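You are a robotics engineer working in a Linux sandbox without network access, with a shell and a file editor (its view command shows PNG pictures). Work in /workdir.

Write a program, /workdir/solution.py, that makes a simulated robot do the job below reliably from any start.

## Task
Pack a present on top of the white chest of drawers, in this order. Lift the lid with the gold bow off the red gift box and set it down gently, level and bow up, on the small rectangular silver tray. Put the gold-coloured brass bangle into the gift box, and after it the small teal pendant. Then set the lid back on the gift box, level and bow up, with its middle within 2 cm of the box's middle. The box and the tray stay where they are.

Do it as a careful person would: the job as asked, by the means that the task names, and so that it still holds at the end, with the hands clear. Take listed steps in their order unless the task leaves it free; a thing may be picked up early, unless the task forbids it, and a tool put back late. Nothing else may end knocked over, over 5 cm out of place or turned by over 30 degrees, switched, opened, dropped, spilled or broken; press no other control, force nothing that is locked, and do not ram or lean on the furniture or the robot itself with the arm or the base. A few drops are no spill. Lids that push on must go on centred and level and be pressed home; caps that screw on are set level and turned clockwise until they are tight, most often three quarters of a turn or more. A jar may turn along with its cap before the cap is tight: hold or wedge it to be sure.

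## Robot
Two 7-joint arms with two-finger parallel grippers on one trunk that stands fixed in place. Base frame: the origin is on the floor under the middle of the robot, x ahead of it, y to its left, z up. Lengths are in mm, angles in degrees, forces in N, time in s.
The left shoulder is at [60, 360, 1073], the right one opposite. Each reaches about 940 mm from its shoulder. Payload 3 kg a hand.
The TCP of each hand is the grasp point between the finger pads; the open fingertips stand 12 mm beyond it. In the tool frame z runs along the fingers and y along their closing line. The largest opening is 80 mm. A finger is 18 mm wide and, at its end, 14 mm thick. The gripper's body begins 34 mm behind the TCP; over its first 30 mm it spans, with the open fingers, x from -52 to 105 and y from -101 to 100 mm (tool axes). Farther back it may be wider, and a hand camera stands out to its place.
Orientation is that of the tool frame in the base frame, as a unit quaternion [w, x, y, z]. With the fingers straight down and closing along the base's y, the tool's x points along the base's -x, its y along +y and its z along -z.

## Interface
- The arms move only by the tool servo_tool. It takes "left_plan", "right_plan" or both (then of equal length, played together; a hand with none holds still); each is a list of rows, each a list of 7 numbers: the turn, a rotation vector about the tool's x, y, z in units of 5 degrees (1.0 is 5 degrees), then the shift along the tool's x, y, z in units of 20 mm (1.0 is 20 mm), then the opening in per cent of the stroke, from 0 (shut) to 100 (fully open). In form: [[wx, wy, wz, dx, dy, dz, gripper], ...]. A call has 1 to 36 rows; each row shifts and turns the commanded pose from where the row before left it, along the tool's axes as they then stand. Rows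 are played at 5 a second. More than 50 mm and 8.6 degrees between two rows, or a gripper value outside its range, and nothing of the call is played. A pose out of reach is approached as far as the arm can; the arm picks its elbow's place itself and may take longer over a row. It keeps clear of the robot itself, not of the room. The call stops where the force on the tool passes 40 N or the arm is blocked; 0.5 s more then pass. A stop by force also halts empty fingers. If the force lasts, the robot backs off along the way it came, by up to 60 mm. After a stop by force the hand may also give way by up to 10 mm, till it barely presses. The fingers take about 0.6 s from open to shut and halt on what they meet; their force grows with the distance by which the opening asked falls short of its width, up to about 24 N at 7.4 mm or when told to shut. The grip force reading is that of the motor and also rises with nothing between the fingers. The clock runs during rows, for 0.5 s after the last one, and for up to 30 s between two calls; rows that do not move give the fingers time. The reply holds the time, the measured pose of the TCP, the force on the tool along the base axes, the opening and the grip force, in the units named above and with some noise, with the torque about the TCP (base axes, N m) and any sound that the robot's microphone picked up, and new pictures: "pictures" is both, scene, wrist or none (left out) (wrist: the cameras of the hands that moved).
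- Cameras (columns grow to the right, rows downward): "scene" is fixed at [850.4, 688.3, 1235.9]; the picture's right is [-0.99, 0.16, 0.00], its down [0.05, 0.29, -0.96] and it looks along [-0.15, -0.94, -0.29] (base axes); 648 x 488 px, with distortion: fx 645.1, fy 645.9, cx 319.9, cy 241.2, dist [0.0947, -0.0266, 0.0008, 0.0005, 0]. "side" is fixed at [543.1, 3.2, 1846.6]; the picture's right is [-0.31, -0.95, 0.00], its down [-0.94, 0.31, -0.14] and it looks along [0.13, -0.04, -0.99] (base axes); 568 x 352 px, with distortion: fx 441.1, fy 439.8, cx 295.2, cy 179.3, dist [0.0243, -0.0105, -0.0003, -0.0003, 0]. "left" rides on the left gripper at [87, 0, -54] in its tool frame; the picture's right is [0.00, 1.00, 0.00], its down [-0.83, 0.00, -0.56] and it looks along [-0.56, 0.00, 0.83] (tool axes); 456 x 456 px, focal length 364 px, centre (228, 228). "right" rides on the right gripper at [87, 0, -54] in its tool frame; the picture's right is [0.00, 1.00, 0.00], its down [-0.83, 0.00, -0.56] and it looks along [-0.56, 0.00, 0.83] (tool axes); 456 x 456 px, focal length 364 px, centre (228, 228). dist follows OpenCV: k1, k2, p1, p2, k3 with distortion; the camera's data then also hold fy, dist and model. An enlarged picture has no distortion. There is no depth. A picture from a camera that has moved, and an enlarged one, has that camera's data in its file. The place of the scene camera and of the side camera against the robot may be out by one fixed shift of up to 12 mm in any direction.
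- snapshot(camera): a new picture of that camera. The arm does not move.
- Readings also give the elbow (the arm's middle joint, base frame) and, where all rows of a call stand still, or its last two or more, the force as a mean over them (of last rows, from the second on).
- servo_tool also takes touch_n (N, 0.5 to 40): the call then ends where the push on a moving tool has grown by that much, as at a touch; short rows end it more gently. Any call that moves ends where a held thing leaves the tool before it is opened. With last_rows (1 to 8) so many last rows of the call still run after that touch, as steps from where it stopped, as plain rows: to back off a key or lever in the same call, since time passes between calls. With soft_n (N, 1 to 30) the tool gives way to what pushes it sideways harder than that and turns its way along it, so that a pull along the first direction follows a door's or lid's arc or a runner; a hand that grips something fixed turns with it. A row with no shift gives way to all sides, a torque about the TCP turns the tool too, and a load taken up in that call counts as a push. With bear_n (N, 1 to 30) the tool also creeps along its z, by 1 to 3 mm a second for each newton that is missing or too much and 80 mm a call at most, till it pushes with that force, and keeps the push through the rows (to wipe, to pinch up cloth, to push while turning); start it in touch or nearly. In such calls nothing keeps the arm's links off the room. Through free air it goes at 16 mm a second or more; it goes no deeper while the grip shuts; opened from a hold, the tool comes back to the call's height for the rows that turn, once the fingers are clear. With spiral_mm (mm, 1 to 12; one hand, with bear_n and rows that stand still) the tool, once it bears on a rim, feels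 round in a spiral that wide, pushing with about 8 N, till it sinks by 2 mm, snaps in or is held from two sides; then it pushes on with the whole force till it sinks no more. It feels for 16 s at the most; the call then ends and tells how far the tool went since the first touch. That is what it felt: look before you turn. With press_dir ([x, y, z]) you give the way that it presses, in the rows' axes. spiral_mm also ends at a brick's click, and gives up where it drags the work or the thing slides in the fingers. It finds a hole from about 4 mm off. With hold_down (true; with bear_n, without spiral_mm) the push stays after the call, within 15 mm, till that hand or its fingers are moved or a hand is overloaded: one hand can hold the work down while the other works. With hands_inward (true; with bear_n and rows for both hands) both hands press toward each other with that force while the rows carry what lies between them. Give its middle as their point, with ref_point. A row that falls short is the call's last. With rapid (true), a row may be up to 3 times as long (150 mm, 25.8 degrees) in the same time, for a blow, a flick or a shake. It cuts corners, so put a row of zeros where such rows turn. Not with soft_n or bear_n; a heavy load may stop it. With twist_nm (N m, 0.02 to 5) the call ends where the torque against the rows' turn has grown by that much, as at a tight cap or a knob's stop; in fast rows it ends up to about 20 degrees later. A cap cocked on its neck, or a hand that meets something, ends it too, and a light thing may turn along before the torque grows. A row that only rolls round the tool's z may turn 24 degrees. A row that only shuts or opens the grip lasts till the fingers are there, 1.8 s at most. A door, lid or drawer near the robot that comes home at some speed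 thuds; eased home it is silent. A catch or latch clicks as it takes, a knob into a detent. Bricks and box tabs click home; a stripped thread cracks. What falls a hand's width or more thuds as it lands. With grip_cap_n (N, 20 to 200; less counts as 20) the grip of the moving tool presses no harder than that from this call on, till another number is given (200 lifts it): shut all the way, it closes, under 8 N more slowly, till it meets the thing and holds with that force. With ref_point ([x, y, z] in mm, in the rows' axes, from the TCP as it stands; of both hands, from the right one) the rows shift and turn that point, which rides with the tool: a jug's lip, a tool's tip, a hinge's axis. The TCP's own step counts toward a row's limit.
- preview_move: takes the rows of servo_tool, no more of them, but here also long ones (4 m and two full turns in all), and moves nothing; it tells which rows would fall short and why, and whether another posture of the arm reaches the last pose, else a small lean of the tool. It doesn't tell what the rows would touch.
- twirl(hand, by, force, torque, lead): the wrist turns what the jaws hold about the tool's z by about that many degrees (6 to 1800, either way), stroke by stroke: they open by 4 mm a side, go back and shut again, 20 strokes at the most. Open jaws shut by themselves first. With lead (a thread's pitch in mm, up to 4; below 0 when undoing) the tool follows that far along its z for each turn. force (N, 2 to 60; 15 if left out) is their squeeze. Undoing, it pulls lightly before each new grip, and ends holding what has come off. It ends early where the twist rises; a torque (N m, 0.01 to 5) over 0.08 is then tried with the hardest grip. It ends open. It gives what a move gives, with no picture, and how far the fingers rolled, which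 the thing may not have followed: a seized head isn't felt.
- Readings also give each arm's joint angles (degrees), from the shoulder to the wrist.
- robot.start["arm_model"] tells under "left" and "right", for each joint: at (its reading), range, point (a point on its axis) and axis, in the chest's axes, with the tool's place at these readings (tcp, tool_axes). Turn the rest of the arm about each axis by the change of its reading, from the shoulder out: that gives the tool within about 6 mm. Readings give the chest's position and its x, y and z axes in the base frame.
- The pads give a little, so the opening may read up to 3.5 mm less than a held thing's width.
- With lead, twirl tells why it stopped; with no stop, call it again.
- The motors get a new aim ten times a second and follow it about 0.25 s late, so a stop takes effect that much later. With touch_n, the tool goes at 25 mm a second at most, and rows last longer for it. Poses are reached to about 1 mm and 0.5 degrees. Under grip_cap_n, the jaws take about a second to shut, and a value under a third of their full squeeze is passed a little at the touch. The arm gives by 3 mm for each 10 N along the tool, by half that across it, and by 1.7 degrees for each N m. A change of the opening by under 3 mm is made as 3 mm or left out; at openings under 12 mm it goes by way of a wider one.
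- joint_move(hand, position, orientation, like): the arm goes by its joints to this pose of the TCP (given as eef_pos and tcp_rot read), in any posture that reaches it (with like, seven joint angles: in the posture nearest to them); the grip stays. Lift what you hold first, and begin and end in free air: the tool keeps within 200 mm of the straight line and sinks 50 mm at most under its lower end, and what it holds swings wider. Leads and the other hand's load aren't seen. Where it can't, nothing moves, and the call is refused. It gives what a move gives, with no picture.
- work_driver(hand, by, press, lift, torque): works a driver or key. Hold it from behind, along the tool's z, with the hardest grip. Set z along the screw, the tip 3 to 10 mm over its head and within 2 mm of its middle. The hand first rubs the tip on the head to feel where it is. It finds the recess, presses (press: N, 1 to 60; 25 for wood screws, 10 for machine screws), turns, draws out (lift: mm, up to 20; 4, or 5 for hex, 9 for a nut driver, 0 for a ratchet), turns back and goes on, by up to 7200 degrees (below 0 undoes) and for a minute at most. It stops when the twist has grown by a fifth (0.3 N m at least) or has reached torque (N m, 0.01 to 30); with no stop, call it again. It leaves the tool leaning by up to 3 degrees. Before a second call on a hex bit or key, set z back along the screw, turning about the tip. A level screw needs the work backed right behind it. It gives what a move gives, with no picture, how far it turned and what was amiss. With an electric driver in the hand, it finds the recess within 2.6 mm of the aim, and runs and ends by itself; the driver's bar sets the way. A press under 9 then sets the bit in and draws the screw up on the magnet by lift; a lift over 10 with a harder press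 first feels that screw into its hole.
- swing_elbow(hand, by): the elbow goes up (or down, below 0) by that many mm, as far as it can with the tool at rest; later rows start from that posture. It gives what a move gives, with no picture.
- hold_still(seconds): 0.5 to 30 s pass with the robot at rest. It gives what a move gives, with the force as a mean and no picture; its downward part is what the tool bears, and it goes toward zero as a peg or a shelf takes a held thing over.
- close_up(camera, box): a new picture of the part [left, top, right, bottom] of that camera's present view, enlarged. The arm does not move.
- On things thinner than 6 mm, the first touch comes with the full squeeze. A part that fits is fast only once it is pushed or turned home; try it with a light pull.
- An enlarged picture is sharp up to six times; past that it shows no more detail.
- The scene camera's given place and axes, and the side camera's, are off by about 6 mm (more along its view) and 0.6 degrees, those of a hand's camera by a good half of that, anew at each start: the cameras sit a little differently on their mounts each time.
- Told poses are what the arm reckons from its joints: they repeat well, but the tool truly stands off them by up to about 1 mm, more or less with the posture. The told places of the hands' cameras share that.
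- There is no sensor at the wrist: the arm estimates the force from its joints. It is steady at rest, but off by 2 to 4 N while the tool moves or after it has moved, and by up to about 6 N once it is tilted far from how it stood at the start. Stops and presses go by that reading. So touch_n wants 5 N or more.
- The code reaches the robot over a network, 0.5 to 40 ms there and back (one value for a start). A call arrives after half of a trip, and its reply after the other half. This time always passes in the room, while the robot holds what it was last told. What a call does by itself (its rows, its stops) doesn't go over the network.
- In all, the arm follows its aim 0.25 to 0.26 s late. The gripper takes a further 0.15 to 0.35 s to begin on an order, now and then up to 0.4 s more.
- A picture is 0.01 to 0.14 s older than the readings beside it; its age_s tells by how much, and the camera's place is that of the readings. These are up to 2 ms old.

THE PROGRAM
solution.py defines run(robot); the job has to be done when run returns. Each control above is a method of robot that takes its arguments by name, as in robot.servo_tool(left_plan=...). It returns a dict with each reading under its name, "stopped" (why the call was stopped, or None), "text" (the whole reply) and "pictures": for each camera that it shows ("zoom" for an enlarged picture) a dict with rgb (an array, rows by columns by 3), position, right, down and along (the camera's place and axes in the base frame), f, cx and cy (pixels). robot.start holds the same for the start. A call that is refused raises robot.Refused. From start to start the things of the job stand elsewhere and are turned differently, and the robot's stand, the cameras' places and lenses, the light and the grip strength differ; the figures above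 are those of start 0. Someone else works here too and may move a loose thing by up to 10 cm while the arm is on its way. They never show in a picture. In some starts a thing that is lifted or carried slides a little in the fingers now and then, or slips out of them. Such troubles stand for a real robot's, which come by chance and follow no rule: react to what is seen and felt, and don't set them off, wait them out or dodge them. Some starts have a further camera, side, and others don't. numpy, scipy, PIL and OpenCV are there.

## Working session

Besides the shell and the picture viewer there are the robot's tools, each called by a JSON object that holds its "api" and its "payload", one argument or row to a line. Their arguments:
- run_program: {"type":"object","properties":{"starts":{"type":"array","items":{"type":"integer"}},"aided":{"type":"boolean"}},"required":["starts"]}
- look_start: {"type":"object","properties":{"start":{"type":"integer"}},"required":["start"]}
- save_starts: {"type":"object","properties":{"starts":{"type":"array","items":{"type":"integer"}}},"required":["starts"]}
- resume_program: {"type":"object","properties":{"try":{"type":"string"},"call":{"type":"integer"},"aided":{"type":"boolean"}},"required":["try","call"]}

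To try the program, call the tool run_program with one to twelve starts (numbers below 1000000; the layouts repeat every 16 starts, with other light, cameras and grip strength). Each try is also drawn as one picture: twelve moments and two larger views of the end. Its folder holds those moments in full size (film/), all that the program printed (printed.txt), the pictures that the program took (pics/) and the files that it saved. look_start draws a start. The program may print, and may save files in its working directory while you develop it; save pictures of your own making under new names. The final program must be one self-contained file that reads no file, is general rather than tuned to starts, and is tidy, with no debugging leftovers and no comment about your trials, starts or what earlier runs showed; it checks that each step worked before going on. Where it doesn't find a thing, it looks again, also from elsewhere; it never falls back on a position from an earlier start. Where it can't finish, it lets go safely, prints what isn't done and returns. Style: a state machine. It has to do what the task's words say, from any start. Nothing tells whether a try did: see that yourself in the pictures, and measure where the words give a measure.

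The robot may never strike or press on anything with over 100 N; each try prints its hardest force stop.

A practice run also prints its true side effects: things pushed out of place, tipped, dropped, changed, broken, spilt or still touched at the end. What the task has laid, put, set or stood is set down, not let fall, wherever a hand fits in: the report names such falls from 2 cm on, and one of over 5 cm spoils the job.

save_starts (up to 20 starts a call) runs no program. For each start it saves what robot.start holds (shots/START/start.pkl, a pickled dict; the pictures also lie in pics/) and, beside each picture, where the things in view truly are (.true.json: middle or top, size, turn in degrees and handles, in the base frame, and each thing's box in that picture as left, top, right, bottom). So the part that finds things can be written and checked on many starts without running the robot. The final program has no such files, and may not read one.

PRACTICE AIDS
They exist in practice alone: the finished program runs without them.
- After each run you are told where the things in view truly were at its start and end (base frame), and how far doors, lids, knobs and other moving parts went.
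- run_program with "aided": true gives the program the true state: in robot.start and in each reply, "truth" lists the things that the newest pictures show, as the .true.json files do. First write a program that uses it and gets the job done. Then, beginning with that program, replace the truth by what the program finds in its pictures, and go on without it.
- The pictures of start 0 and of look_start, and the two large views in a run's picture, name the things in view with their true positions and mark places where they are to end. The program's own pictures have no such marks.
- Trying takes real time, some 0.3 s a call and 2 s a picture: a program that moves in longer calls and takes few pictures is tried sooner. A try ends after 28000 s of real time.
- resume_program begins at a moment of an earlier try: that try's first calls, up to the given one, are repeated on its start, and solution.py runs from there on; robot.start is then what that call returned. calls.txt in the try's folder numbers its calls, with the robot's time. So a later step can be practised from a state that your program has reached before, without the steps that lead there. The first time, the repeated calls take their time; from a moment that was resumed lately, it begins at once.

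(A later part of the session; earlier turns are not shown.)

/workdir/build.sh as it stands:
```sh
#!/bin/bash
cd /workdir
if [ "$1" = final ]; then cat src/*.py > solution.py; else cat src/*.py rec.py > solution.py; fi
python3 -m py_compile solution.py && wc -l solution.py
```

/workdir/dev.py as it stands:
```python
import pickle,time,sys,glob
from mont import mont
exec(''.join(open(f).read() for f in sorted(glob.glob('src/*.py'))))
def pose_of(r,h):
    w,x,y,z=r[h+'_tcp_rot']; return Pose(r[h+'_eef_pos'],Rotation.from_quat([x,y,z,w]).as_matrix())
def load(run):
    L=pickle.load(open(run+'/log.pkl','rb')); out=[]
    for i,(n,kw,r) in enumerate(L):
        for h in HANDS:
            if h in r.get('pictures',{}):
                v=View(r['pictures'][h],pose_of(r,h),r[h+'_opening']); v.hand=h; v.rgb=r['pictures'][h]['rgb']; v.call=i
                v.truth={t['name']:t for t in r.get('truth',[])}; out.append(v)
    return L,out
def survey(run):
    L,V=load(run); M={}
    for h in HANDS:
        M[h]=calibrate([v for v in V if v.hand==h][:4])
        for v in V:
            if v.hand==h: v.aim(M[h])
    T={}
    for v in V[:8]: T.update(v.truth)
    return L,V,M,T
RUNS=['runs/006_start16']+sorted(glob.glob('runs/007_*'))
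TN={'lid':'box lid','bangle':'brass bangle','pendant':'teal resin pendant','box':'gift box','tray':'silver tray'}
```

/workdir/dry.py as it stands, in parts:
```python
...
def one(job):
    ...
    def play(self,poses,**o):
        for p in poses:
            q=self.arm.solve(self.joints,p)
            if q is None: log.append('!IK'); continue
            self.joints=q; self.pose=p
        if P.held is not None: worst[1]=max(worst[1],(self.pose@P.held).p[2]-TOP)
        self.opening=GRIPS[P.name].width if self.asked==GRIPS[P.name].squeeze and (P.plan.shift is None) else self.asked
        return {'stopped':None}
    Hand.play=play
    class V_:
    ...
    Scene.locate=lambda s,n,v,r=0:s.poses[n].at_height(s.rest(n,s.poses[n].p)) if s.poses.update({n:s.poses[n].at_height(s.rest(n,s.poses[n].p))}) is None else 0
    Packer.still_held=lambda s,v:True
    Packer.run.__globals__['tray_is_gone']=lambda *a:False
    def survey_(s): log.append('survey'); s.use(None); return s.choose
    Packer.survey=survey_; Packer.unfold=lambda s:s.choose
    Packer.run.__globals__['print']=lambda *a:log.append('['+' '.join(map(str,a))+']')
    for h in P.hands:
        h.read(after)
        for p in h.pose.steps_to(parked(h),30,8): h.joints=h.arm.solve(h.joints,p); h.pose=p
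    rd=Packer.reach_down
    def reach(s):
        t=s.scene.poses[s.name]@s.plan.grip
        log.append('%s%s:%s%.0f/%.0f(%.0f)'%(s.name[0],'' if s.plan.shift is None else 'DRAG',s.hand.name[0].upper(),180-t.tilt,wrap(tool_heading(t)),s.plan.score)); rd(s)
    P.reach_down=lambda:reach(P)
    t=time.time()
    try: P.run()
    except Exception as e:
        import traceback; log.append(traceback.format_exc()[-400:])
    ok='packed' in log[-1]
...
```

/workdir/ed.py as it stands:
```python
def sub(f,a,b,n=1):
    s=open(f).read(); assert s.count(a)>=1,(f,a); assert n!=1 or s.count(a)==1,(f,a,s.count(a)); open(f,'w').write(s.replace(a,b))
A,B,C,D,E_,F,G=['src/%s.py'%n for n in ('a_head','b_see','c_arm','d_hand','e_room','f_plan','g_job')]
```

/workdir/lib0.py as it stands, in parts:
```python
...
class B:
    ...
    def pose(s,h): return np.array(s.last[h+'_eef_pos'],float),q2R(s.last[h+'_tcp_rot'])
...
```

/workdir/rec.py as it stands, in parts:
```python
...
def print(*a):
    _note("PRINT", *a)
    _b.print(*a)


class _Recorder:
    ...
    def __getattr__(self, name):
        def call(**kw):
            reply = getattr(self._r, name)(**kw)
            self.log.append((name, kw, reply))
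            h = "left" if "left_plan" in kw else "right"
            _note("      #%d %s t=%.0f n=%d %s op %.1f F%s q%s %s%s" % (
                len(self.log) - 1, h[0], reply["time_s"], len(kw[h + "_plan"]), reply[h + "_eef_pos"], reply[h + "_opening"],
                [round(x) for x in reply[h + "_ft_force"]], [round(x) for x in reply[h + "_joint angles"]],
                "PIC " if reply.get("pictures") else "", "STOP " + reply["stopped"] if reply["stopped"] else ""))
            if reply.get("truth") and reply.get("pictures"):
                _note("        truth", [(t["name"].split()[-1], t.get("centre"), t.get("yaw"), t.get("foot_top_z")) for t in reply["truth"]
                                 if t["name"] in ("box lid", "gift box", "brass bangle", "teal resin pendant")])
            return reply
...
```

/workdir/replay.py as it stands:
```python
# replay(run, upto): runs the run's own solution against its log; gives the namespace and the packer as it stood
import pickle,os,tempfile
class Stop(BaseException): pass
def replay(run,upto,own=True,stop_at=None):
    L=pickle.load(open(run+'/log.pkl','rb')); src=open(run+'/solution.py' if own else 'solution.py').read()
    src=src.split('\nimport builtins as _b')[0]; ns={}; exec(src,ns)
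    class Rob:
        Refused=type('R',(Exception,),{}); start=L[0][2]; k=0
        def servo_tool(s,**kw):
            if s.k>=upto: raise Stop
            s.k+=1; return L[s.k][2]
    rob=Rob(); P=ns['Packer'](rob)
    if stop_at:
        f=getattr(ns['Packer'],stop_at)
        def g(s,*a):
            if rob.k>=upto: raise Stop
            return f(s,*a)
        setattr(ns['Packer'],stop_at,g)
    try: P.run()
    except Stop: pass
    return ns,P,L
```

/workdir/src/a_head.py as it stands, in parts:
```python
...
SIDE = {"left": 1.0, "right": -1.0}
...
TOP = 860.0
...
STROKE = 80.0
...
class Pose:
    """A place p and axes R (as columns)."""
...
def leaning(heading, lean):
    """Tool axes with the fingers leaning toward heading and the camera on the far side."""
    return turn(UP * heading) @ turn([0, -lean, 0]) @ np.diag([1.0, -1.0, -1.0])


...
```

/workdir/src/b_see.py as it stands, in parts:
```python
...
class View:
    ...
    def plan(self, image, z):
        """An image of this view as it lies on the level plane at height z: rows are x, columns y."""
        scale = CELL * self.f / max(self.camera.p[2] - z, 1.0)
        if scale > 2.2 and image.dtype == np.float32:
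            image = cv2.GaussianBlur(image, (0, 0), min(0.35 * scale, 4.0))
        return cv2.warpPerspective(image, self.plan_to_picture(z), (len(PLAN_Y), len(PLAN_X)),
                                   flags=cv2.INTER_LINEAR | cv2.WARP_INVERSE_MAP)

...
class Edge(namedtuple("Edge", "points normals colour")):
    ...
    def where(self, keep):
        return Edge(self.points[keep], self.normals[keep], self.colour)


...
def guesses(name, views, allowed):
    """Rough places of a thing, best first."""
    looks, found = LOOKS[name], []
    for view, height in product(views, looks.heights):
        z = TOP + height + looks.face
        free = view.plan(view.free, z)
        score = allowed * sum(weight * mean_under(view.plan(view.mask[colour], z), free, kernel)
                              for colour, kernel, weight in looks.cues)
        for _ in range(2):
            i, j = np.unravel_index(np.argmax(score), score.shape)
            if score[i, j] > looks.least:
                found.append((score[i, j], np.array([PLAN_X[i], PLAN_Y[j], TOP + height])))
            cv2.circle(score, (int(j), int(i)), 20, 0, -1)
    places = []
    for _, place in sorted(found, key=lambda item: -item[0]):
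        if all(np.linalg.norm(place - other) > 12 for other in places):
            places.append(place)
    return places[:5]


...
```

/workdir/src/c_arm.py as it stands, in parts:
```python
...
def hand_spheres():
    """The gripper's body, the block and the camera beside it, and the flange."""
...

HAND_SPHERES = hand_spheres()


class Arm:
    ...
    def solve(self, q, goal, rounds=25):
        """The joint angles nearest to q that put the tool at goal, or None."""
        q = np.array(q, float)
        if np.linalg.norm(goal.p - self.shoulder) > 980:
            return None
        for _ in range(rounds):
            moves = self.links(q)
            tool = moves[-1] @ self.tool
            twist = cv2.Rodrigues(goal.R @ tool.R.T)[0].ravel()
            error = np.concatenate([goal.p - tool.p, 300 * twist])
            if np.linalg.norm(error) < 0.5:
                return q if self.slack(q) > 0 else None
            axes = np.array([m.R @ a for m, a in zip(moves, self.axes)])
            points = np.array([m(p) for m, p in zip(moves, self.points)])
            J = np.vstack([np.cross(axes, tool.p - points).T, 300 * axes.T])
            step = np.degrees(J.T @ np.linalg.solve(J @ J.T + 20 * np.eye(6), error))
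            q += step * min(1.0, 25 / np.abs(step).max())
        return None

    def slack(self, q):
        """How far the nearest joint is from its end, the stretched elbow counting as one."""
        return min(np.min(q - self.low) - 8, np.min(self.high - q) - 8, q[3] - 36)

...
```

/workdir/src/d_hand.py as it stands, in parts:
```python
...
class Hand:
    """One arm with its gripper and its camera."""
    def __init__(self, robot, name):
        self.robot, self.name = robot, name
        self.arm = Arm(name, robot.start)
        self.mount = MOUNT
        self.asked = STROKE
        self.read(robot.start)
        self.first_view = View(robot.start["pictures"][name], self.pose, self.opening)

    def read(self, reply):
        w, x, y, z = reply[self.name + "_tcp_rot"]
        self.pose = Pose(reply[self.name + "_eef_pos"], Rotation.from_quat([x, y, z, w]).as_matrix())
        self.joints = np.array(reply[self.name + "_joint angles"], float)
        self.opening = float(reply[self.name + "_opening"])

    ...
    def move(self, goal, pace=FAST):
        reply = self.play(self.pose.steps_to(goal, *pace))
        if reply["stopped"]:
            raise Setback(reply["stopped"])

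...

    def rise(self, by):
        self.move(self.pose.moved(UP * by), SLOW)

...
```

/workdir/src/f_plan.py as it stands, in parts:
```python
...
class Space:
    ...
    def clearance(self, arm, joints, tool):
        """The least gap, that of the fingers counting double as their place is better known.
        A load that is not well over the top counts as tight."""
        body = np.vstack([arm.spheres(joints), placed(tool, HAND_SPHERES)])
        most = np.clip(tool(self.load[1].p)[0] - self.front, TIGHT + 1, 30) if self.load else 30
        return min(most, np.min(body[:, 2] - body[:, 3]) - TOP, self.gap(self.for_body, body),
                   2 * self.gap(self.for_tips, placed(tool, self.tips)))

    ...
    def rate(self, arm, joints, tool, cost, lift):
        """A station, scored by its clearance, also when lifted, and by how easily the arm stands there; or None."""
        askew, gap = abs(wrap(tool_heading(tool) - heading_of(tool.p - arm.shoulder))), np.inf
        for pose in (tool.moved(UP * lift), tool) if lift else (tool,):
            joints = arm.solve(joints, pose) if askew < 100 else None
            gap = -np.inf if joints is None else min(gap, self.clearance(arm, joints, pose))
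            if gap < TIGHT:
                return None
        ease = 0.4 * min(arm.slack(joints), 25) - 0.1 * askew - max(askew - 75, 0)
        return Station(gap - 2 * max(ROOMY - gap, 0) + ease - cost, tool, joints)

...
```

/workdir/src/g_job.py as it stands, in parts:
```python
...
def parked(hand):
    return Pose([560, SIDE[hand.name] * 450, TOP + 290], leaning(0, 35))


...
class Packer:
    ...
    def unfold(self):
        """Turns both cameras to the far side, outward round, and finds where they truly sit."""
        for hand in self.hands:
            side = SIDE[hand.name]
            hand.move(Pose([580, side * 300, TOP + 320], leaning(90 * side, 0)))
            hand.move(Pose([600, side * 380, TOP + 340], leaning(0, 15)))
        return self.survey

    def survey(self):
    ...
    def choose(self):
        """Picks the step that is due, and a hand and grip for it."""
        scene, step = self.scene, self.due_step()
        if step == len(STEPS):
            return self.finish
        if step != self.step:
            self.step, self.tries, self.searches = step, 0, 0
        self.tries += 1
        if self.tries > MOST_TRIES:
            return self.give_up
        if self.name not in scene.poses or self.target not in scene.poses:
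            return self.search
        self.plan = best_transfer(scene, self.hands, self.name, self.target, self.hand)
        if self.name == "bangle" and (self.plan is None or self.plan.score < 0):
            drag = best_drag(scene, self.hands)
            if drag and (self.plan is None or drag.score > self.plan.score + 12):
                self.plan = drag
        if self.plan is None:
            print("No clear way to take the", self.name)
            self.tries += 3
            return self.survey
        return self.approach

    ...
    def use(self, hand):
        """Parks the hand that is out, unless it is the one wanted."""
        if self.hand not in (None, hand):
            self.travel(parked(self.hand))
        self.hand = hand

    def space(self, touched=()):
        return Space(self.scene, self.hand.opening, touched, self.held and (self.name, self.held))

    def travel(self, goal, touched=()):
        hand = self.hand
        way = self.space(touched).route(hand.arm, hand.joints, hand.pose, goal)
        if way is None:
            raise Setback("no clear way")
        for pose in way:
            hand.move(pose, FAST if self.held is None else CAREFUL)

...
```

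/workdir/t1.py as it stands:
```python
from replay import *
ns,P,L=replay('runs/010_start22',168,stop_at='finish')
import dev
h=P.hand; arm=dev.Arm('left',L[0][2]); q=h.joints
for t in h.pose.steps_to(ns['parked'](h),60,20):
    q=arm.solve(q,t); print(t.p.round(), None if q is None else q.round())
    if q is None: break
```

{"api": "resume_program", "payload": {
  "try": "010_start22",
  "call": 168
}}

```text
start 22: the program ran to its end; ended at 260 s after 7 calls; force stops 0; side effects: none; picture: runs/011_start22/film.png
truly, at the start (base frame, mm): box lid middle [807.0, -25.0, 892.0], turned 180.0 degrees; silver tray top [889.0, 117.0, 864.0], turned 101.0 degrees; brass bangle middle [937.0, -270.0, 868.0], turned -102.0 degrees; gift box middle [807.0, -25.0, 876.0], turned 180.0 degrees; teal resin pendant middle [630.0, 21.0, 863.0], turned 42.0 degrees; rubber stamp middle [679.0, -250.0, 899.0], turned -90.0 degrees; ink pad middle [729.0, -370.0, 868.0], turned -90.0 degrees; kitchen scale tare button middle [584.0, 275.0, 879.0], slid to -0.0 (shut 0.0, open 2.0); bottom right small parts cabinet drawer middle [915.0, -145.0, 1160.0], slid to 0.0 (shut 0.0, open 125.0); middle left small parts cabinet drawer middle [915.0, 146.0, 1257.0], slid to 0.0 (shut 0.0, open 125.0); bottom left small parts cabinet drawer middle [915.0, 146.0, 1160.0], slid to 0.0 (shut 0.0, open 125.0); middle right small parts cabinet drawer middle [915.0, -145.0, 1257.0], slid to 0.0 (shut 0.0, open 125.0); middle second small parts cabinet drawer middle [915.0, 49.0, 1257.0], slid to 0.0 (shut 0.0, open 125.0); kitchen scale middle [670.0, 330.0, 869.0], turned -90.0 degrees; top left small parts cabinet drawer middle [915.0, 146.0, 1354.0], slid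 to 0.0 (shut 0.0, open 125.0); bottom second small parts cabinet drawer middle [915.0, 49.0, 1160.0], slid to 0.0 (shut 0.0, open 125.0)
truly, at the end (base frame, mm): box lid middle [807.0, -25.0, 892.0], turned 177.0 degrees; silver tray top [889.0, 117.0, 864.0], turned 100.0 degrees; brass bangle middle [807.0, -23.0, 872.0], turned -87.0 degrees; gift box middle [806.0, -25.0, 876.0], turned 176.0 degrees; teal resin pendant middle [802.0, -22.0, 867.0], turned 60.0 degrees; kitchen scale middle [670.0, 330.0, 869.0], turned -90.0 degrees; kitchen scale tare button middle [584.0, 275.0, 879.0], slid to -0.0 (shut 0.0, open 2.0); ink pad middle [729.0, -370.0, 868.0], turned -90.0 degrees; rubber stamp middle [679.0, -250.0, 899.0], turned -90.0 degrees; pencil middle [883.0, -374.0, 949.0], turned -29.0 degrees; pen middle [886.0, -405.0, 935.0], turned 29.0 degrees; pen middle [909.0, -418.0, 935.0], turned 91.0 degrees; marker pen middle [913.0, -373.0, 931.0], turned 17.0 degrees; pencil middle [938.0, -405.0, 949.0], turned 150.0 degrees; pen pot middle [911.0, -390.0, 909.0], turned -90.0 degrees; pen middle [935.0, -376.0, 935.0], turned -152.0 degrees
truly, parts that move: kitchen scale tare button slides from 0 (shut) to 2 (open) mm: -0 at the start, -0 to -0 on the way, -0 at the end; bottom right small parts cabinet drawer slides from 0 (shut) to 125 (open) mm: 0 at the start, 0 to 0 on the way, 0 at the end; middle left small parts cabinet drawer slides from 0 (shut) to 125 (open) mm: 0 at the start, 0 to 0 on the way, 0 at the end; bottom left small parts cabinet drawer slides from 0 (shut) to 125 (open) mm: 0 at the start, 0 to 0 on the way, 0 at the end; middle right small parts cabinet drawer slides from 0 (shut) to 125 (open) mm: 0 at the start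, 0 to 0 on the way, 0 at the end; middle second small parts cabinet drawer slides from 0 (shut) to 125 (open) mm: 0 at the start, 0 to 0 on the way, 0 at the end; top left small parts cabinet drawer slides from 0 (shut) to 125 (open) mm: 0 at the start, 0 to 0 on the way, 0 at the end; bottom second small parts cabinet drawer slides from 0 (shut) to 125 (open) mm: 0 at the start, 0 to 0 on the way, 0 at the end
['arm_model', 'chest axes', 'chest position', "left joints allow a turn about the tool's z of", 'left_eef_pos', 'left_elbow', 'left_ft_force', 'left_grasp_force', 'left_joint angles', 'left_mean force', 'left_opening', 'left_tcp_rot', 'left_torque', 'pictures', 'right_eef_pos', 'right_elbow', 'right_ft_force', 'right_grasp_force', 'right_joint angles', 'right_mean force', 'right_opening', 'right_tcp_rot', 'right_torque', 'stopped', 'text', 'time_s']
start [759.1, -28.7, 967.6] yaw -176.5 tilt 138.5 [  68.   51.  -47.   89.   14.   19. -144.] None
gate [660.4, 229.7, 1059.8] yaw 179.9 tilt 145.2 [  91.    7.  -78.  132.   -4.   12. -162.] None
swing [660.7, 230.2, 1060.2] yaw -180.0 tilt 145.2 [  91.    7.  -79.  132.   -4.   13. -162.] ([139.9, 304.0, 1385.0], 250.2, None, 'time_s: 250.2\nleft_eef_pos: [660.7, 230.2, 1060.2]\nleft_tcp_rot: [0.002, 0.954, 0.001, 0.299]\nleft_ft_force: [-1.9, -0.4, -1.9]\nleft_torque: [-0.32, -')
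park [560.1, 448.4, 1151.1] yaw -179.6 tilt 145.1 [ 153.   25. -164.  144.   26.   28. -209.] None
swing [560.9, 448.9, 1151.2] yaw -179.5 tilt 145.1 [ 153.   25. -164.  144.   26.   28. -209.] ([16.0, 311.9, 1393.0], 253.1, None, 'time_s: 253.1\nleft_eef_pos: [560.9, 448.9, 1151.2]\nleft_tcp_rot: [-0.004, 0.954, 0.003, 0.3]\nleft_ft_force: [0.9, -2.2, -0.4]\nleft_torque: [0.1, -0.1,')
survey [649.3, 450.7, 1245.3] yaw 179.5 tilt 135.2 [ 150.   15. -161.  125.   27.   27. -208.] None
survey [650.0, 69.8, 1243.0] yaw -179.8 tilt 135.0 [ 118.   28. -100.  112.   14.   31. -161.] None
park [562.0, 447.8, 1151.0] yaw -179.8 tilt 145.2 [ 153.   25. -164.  143.   26.   28. -209.] None
```

```bash
cd /workdir && cat src/a_head.py src/b_see.py src/c_arm.py src/d_hand.py > solution.py && cat >> solution.py <<'EOF'


def run(robot):
    class H(Hand):
        def __init__(s, robot, name):
            s.robot, s.name, s.asked = robot, name, 38.0
            s.read(robot.start)
    h = H(robot, "left")
    def show(t, r=None): print(t, h.pose, h.joints.round(), r and (r["left_elbow"], r["time_s"], r["stopped"], r["text"][-250:]))
    show("start")
    h.move(Pose([560, 450, TOP + 290], leaning(0, 35))); show("park")
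    x, y, z, w = Rotation.from_matrix(h.pose.R).as_quat()
    try:
        r = robot.joint_move(hand="left", position=h.pose.p.tolist(), orientation=[w, x, y, z], like=[15, -25, 0, 140, 0, 25, -165]); h.read(r); show("jm", r)
    except robot.Refused as e:
        print("refused", e)
EOF
python3 - <<'EOF'
import pickle
for s in (22,31,17):
    L=pickle.load(open('/workdir/runs/010_start%d/log.pkl'%s,'rb'))
    for i in (0,5,6,7,16,26): print(s,i,L[i][2]['left_eef_pos'],[round(x) for x in L[i][2]['left_joint angles']],L[i][2]['right_eef_pos'],[round(x) for x in L[i][2]['right_joint angles']])
EOF
```

```text
22 0 [558.5, 187.0, 1212.0] [14, -6, 5, 105, 0, 81, 19] [569.4, -225.6, 1126.6] [9, -6, 5, 117, 0, 69, 14]
22 5 [600.5, 379.6, 1200.3] [16, -13, -17, 118, -4, 60, -179] [600.0, -379.6, 1200.0] [13, -13, -14, 118, -4, 60, -179]
22 6 [649.4, 449.4, 1246.0] [17, -16, -24, 126, 1, 23, -190] [599.9, -379.7, 1200.0] [13, -13, -14, 118, -4, 60, -179]
22 7 [649.5, 449.9, 1245.8] [17, -16, -24, 127, 1, 23, -190] [600.0, -379.6, 1200.0] [13, -13, -14, 118, -4, 60, -179]
22 16 [560.3, 450.2, 1150.9] [15, -27, -26, 144, -10, 26, -184] [650.9, -260.2, 1244.6] [10, -14, 0, 126, -17, 24, -157]
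22 26 [805.8, -25.7, 950.0] [28, 48, 1, 75, -48, 27, -113] [559.3, -449.1, 1149.7] [13, -26, -24, 145, -9, 25, -185]
31 0 [544.7, 206.5, 1202.5] [11, -10, 6, 110, 1, 79, 17] [603.7, -346.5, 1123.1] [1, -3, 0, 114, 0, 69, 2]
31 5 [600.2, 379.9, 1199.5] [15, -14, -15, 118, -4, 60, -179] [599.5, -380.8, 1200.6] [10, -13, -12, 118, -3, 60, -180]
31 6 [649.7, 449.9, 1245.2] [16, -16, -24, 126, 3, 23, -192] [599.5, -380.6, 1200.6] [10, -13, -12, 118, -3, 60, -180]
31 7 [649.8, 450.2, 1244.8] [16, -16, -24, 126, 2, 23, -192] [599.7, -380.5, 1200.6] [10, -13, -12, 118, -3, 60, -180]
31 16 [561.0, 449.1, 1150.6] [14, -26, -25, 145, -10, 25, -184] [651.4, -260.3, 1244.8] [8, -14, 2, 125, -17, 24, -158]
31 26 [561.0, 449.4, 1150.4] [14, -26, -25, 144, -10, 26, -184] [848.3, -75.3, 950.8] [22, 53, -1, 60, -7, 47, -156]
17 0 [525.3, 201.6, 1117.8] [12, -12, 6, 124, 1, 67, 18] [524.4, -348.6, 1114.8] [2, -16, 0, 130, 0, 66, 1]
17 5 [599.8, 379.0, 1200.0] [17, -14, -17, 118, -5, 60, -178] [599.2, -380.2, 1199.4] [15, -14, -16, 119, -4, 60, -179]
17 6 [649.5, 450.0, 1245.6] [17, -16, -25, 126, 1, 23, -190] [598.9, -380.0, 1199.5] [15, -14, -16, 119, -4, 60, -179]
17 7 [649.4, 450.5, 1245.0] [17, -16, -25, 126, 1, 23, -190] [599.0, -380.1, 1199.5] [15, -14, -16, 119, -4, 60, -179]
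17 16 [560.1, 449.8, 1151.0] [15, -27, -26, 144, -11, 26, -183] [649.9, -260.1, 1245.6] [11, -14, -2, 126, -18, 25, -156]
17 26 [560.2, 450.0, 1150.6] [15, -27, -26, 144, -11, 25, -183] [904.9, -75.3, 956.4] [20, 63, 0, 49, -19, 37, -149]
```

{"api": "resume_program", "payload": {
  "try": "010_start22",
  "call": 168
}}

```text
start 22: the program ran to its end; ended at 256 s after 2 calls; force stops 0; side effects: none; picture: runs/012_start22/film.png
truly, at the start (base frame, mm): box lid middle [807.0, -25.0, 892.0], turned 180.0 degrees; silver tray top [889.0, 117.0, 864.0], turned 101.0 degrees; brass bangle middle [937.0, -270.0, 868.0], turned -102.0 degrees; gift box middle [807.0, -25.0, 876.0], turned 180.0 degrees; teal resin pendant middle [630.0, 21.0, 863.0], turned 42.0 degrees; rubber stamp middle [679.0, -250.0, 899.0], turned -90.0 degrees; ink pad middle [729.0, -370.0, 868.0], turned -90.0 degrees; kitchen scale tare button middle [584.0, 275.0, 879.0], slid to -0.0 (shut 0.0, open 2.0); bottom right small parts cabinet drawer middle [915.0, -145.0, 1160.0], slid to 0.0 (shut 0.0, open 125.0); middle left small parts cabinet drawer middle [915.0, 146.0, 1257.0], slid to 0.0 (shut 0.0, open 125.0); bottom left small parts cabinet drawer middle [915.0, 146.0, 1160.0], slid to 0.0 (shut 0.0, open 125.0); middle right small parts cabinet drawer middle [915.0, -145.0, 1257.0], slid to 0.0 (shut 0.0, open 125.0); middle second small parts cabinet drawer middle [915.0, 49.0, 1257.0], slid to 0.0 (shut 0.0, open 125.0); kitchen scale middle [670.0, 330.0, 869.0], turned -90.0 degrees; top left small parts cabinet drawer middle [915.0, 146.0, 1354.0], slid to 0.0 (shut 0.0, open 125.0); bottom second small parts cabinet drawer middle [915.0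, 49.0, 1160.0], slid to 0.0 (shut 0.0, open 125.0)
truly, at the end (base frame, mm): box lid middle [807.0, -25.0, 892.0], turned 177.0 degrees; silver tray top [889.0, 117.0, 864.0], turned 100.0 degrees; gift box middle [806.0, -25.0, 876.0], turned 176.0 degrees; kitchen scale middle [670.0, 330.0, 869.0], turned -90.0 degrees; kitchen scale tare button middle [584.0, 275.0, 879.0], slid to -0.0 (shut 0.0, open 2.0); ink pad middle [729.0, -370.0, 868.0], turned -90.0 degrees; rubber stamp middle [679.0, -250.0, 899.0], turned -90.0 degrees; pencil middle [883.0, -374.0, 949.0], turned -29.0 degrees; pen middle [886.0, -405.0, 935.0], turned 29.0 degrees; pen middle [909.0, -418.0, 935.0], turned 91.0 degrees; marker pen middle [913.0, -373.0, 931.0], turned 17.0 degrees; pencil middle [938.0, -405.0, 949.0], turned 150.0 degrees; pen pot middle [911.0, -390.0, 909.0], turned -90.0 degrees; pen middle [935.0, -376.0, 935.0], turned -152.0 degrees
truly, parts that move: kitchen scale tare button slides from 0 (shut) to 2 (open) mm: -0 at the start, -0 to -0 on the way, -0 at the end; bottom right small parts cabinet drawer slides from 0 (shut) to 125 (open) mm: 0 at the start, 0 to 0 on the way, 0 at the end; middle left small parts cabinet drawer slides from 0 (shut) to 125 (open) mm: 0 at the start, 0 to 0 on the way, 0 at the end; bottom left small parts cabinet drawer slides from 0 (shut) to 125 (open) mm: 0 at the start, 0 to 0 on the way, 0 at the end; middle right small parts cabinet drawer slides from 0 (shut) to 125 (open) mm: 0 at the start, 0 to 0 on the way, 0 at the end; middle second small parts cabinet drawer slides from 0 (shut) to 125 (open) mm: 0 at the start, 0 to 0 on the way, 0 at the end; top left small parts cabinet drawer slides from 0 (shut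) to 125 (open) mm: 0 at the start, 0 to 0 on the way, 0 at the end; bottom second small parts cabinet drawer slides from 0 (shut) to 125 (open) mm: 0 at the start, 0 to 0 on the way, 0 at the end
start [759.1, -28.7, 967.6] yaw -176.5 tilt 138.5 [  68.   51.  -47.   89.   14.   19. -144.] None
park [560.6, 448.9, 1151.0] yaw -179.3 tilt 145.4 [ 153.   25. -164.  143.   26.   28. -209.] None
jm [560.3, 449.0, 1151.2] yaw -179.1 tilt 145.6 [  11.  -26.  -21.  144.   -8.   26. -185.] ([-1.9, 401.9, 1391.0], 256.4, None, 'ght_opening: 14.8\nright_grasp_force: 0.0\nright_joint angles: [4.9, -25.2, -15.5, 144.7, -1.2, 25.4, -190.0]\nright_elbow: [-0.0, -387.0, 1393.1]\nchest position: [-0.0, 0.1, 1073.0]\nchest axes: [[1.0, 0.0, 0.0], [0.0, 1.0, 0.0001], [0.0, -0.0001, 1.0]]')
```

```bash
cd /workdir && python3 - <<'EOF'
from ed import *
sub(C,'''        """The joint angles nearest to q that put the tool at goal, or None."""
''','''        """The joint angles nearest to q that put the tool at goal, or None. A joint at its end stays there."""
''')
sub(C,"""                return q if self.slack(q) > 0 else None
""","""                return q if q[3] > STRETCHED else None
""")
sub(C,"""            step = np.degrees(J.T @ np.linalg.solve(J @ J.T + 20 * np.eye(6), error))
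            q += step * min(1.0, 25 / np.abs(step).max())
        return None
""","""            for _ in range(2):
                step = np.degrees(J.T @ np.linalg.solve(J @ J.T + 20 * np.eye(6), error))
                J *= np.where(step > 0, q < self.high, q > self.low)
            q = np.clip(q + step * min(1.0, 25 / np.abs(step).max()), self.low, self.high)
        return None
""")
sub(C,"q[3] - 36)","q[3] - STRETCHED)")
sub(C,"HAND_SPHERES = hand_spheres()\n","HAND_SPHERES = hand_spheres()\nSTRETCHED = 36.0\n")
sub(F,"""            gap = -np.inf if joints is None else min(gap, self.clearance(arm, joints, pose))
            if gap < TIGHT:
                return None
""","""            if joints is None or arm.slack(joints) < 0:
                return None
            gap = min(gap, self.clearance(arm, joints, pose))
            if gap < TIGHT:
                return None
""")
sub(D,"""        self.asked = STROKE
        self.read(robot.start)
""","""        self.asked = STROKE
        self.easy_posture = None
        self.read(robot.start)
""")
sub(D,"""    def rise(self, by):""",'''    def unwind(self):
        """Brings a wound-up shoulder back to its easy posture. The tool needs free air all round."""
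        if np.abs(self.joints - self.easy_posture)[[0, 2]].max() > 45:
            x, y, z, w = Rotation.from_matrix(self.pose.R).as_quat().tolist()
            self.read(self.robot.joint_move(hand=self.name, position=self.pose.p.tolist(), orientation=[w, x, y, z],
                                            like=self.easy_posture.tolist()))

    def rise(self, by):''')
sub(G,"""            hand.move(Pose([600, side * 380, TOP + 340], leaning(0, 15)))
""","""            hand.move(Pose([600, side * 380, TOP + 340], leaning(0, 15)))
            hand.easy_posture = hand.joints
""")
sub(G,"""            self.travel(parked(self.hand))
        self.hand = hand
""","""            self.travel(parked(self.hand))
            back, self.hand = self.hand, None
            back.unwind()
        self.hand = hand
""")
s=open('rec.py').read()
s=s.replace('''h = "left" if "left_plan" in kw else "right"''','''h = kw.get("hand") or ("left" if "left_plan" in kw else "right")''').replace('len(kw[h + "_plan"])','len(kw.get(h + "_plan", ""))')
open('rec.py','w').write(s)
s=open('dry.py').read()
s=s.replace("        return {'stopped':None}\n","        return {'stopped':o.get('touch_n') and P.held is not None and 'touch'}\n    def unwind(self):\n        if np.abs(self.joints-self.easy_posture)[[0,2]].max()>45: log.append('unwind'); self.joints=self.easy_posture\n    Hand.unwind=unwind\n")
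s=s.replace("h.joints=h.arm.solve(h.joints,p); h.pose=p\n","h.joints=h.arm.solve(h.joints,p); h.pose=p\n        h.easy_posture=h.joints\n")
open('dry.py','w').write(s)
EOF
./build.sh; OMP_NUM_THREADS=1 python3 t1.py | tail -4; OMP_NUM_THREADS=1 python3 dry.py '[0]'
```

```text
1593 solution.py
[ 620.  306. 1095.] [ 144.   14. -137.  141.   14.   13. -182.]
[ 600.  354. 1114.] [ 151.   18. -149.  143.   22.   17. -194.]
[ 580.  402. 1132.] [ 153.   22. -157.  144.   26.   22. -203.]
[ 560.  450. 1150.] None
 0 0 ok   t8 h48 l:L39/7(13) b:R20/15(26) p:R30/-1(27) l:L39/-23(19)
 1 0 ok   t12 h48 l:R39/7(20) bDRAG:R42/-35(11) b:R35/7(4) p:R35/24(18) l:R39/16(26)
 2 0 ok   t6 h48 l:R30/7(28) b:R25/-30(18) p:R30/-60(27) l:R30/33(32)
 3 0 ok   t7 h48 l:R20/6(30) b:R20/8(26) p:R15/15(33) l:R15/-1(34)
 6 0 ok   t13 h48 l:L42/7(16) bDRAG:R42/-10(16) b:R30/-8(27) p:R20/-9(35) l:L42/-8(19)
 7 0 ok   t6 h48 l:R25/7(30) b:R20/15(30) p:R15/-59(-2) l:R20/23(34)
 8 0 ok   t9 h48 l:R39/7(20) b:R35/-7(15) p:R35/-2(17) l:R39/9(26)
 9 0 ok   t7 h60 l:R15/7(31) b:R42/15(1) p:R15/36(36) l:R15/40(36)
11 0 ok   t7 h48 l:L25/7(28) b:R25/-0(25) p:R15/27(37) l:L25/-10(31)
12 0 ok   t7 h48 l:R25/7(30) b:R20/22(30) p:R45/-9(-1) l:R30/38(34)
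14 0 ok   t6 h48 l:R30/7(25) b:L20/15(2) p:L25/-33(28) l:L25/39(30)
15 0 ok   t12 h48 l:R20/7(31) bDRAG:R35/0(24) b:R20/15(30) p:R20/-47(35) l:R20/34(36)
12 of 12
```

```bash
cd /workdir && python3 - <<'EOF'
from ed import *
sub(G,"""            self.travel(parked(self.hand))
            back, self.hand = self.hand, None
            back.unwind()
""","""            self.travel(Pose([640, SIDE[self.hand.name] * 260, TOP + 230], leaning(0, 35)))
            back, self.hand = self.hand, None
            back.move(parked(back))
            back.unwind()
""")
sub(G,"self.plan.score < 0)","self.plan.score < 6)")
EOF
./build.sh; OMP_NUM_THREADS=1 python3 dry.py '[0]'
```

```text
1594 solution.py
 0 0 ok   t7 h48 l:L39/7(13) b:R20/15(26) p:R30/-1(27) l:L39/-23(19)
 1 0 ok   t19 h48 l:R39/7(20) bDRAG:R42/-35(11) bDRAG:R35/15(19) b:R30/15(18) p:R35/24(18) l:R39/16(26)
 2 0 ok   t6 h48 l:R30/7(28) b:R25/-30(18) p:R30/-60(27) l:R30/33(32)
 3 0 ok   t8 h48 l:R20/6(30) b:R20/8(26) p:R15/15(33) l:R15/-1(34)
 6 0 ok   t15 h48 l:L42/7(16) bDRAG:R42/-10(16) b:R30/-8(27) p:R20/-9(35) l:L42/-8(19)
 7 0 ok   t6 h48 l:R25/7(30) b:R20/15(30) p:R15/-59(-2) l:R20/23(34)
 8 0 ok   t10 h48 l:R39/7(20) b:R35/-7(15) p:R35/-2(17) l:R39/9(26)
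 9 0 ok   t14 h48 l:R15/7(31) bDRAG:R42/-10(21) b:R25/7(26) p:R15/36(37) l:R15/40(36)
11 0 ok   t7 h48 l:L25/7(28) b:R25/-0(25) p:R15/27(37) l:L25/-10(31)
12 0 ok   t7 h48 l:R25/7(30) b:R20/22(30) p:R45/-9(-1) l:R30/38(34)
14 0 ok   t11 h48 l:R30/7(25) b:L20/15(2) p:L25/-33(28) l:L25/39(30)
15 0 ok   t15 h48 l:R20/7(31) bDRAG:R35/0(24) b:R20/15(30) p:R20/-47(35) l:R20/34(36)
12 of 12
```

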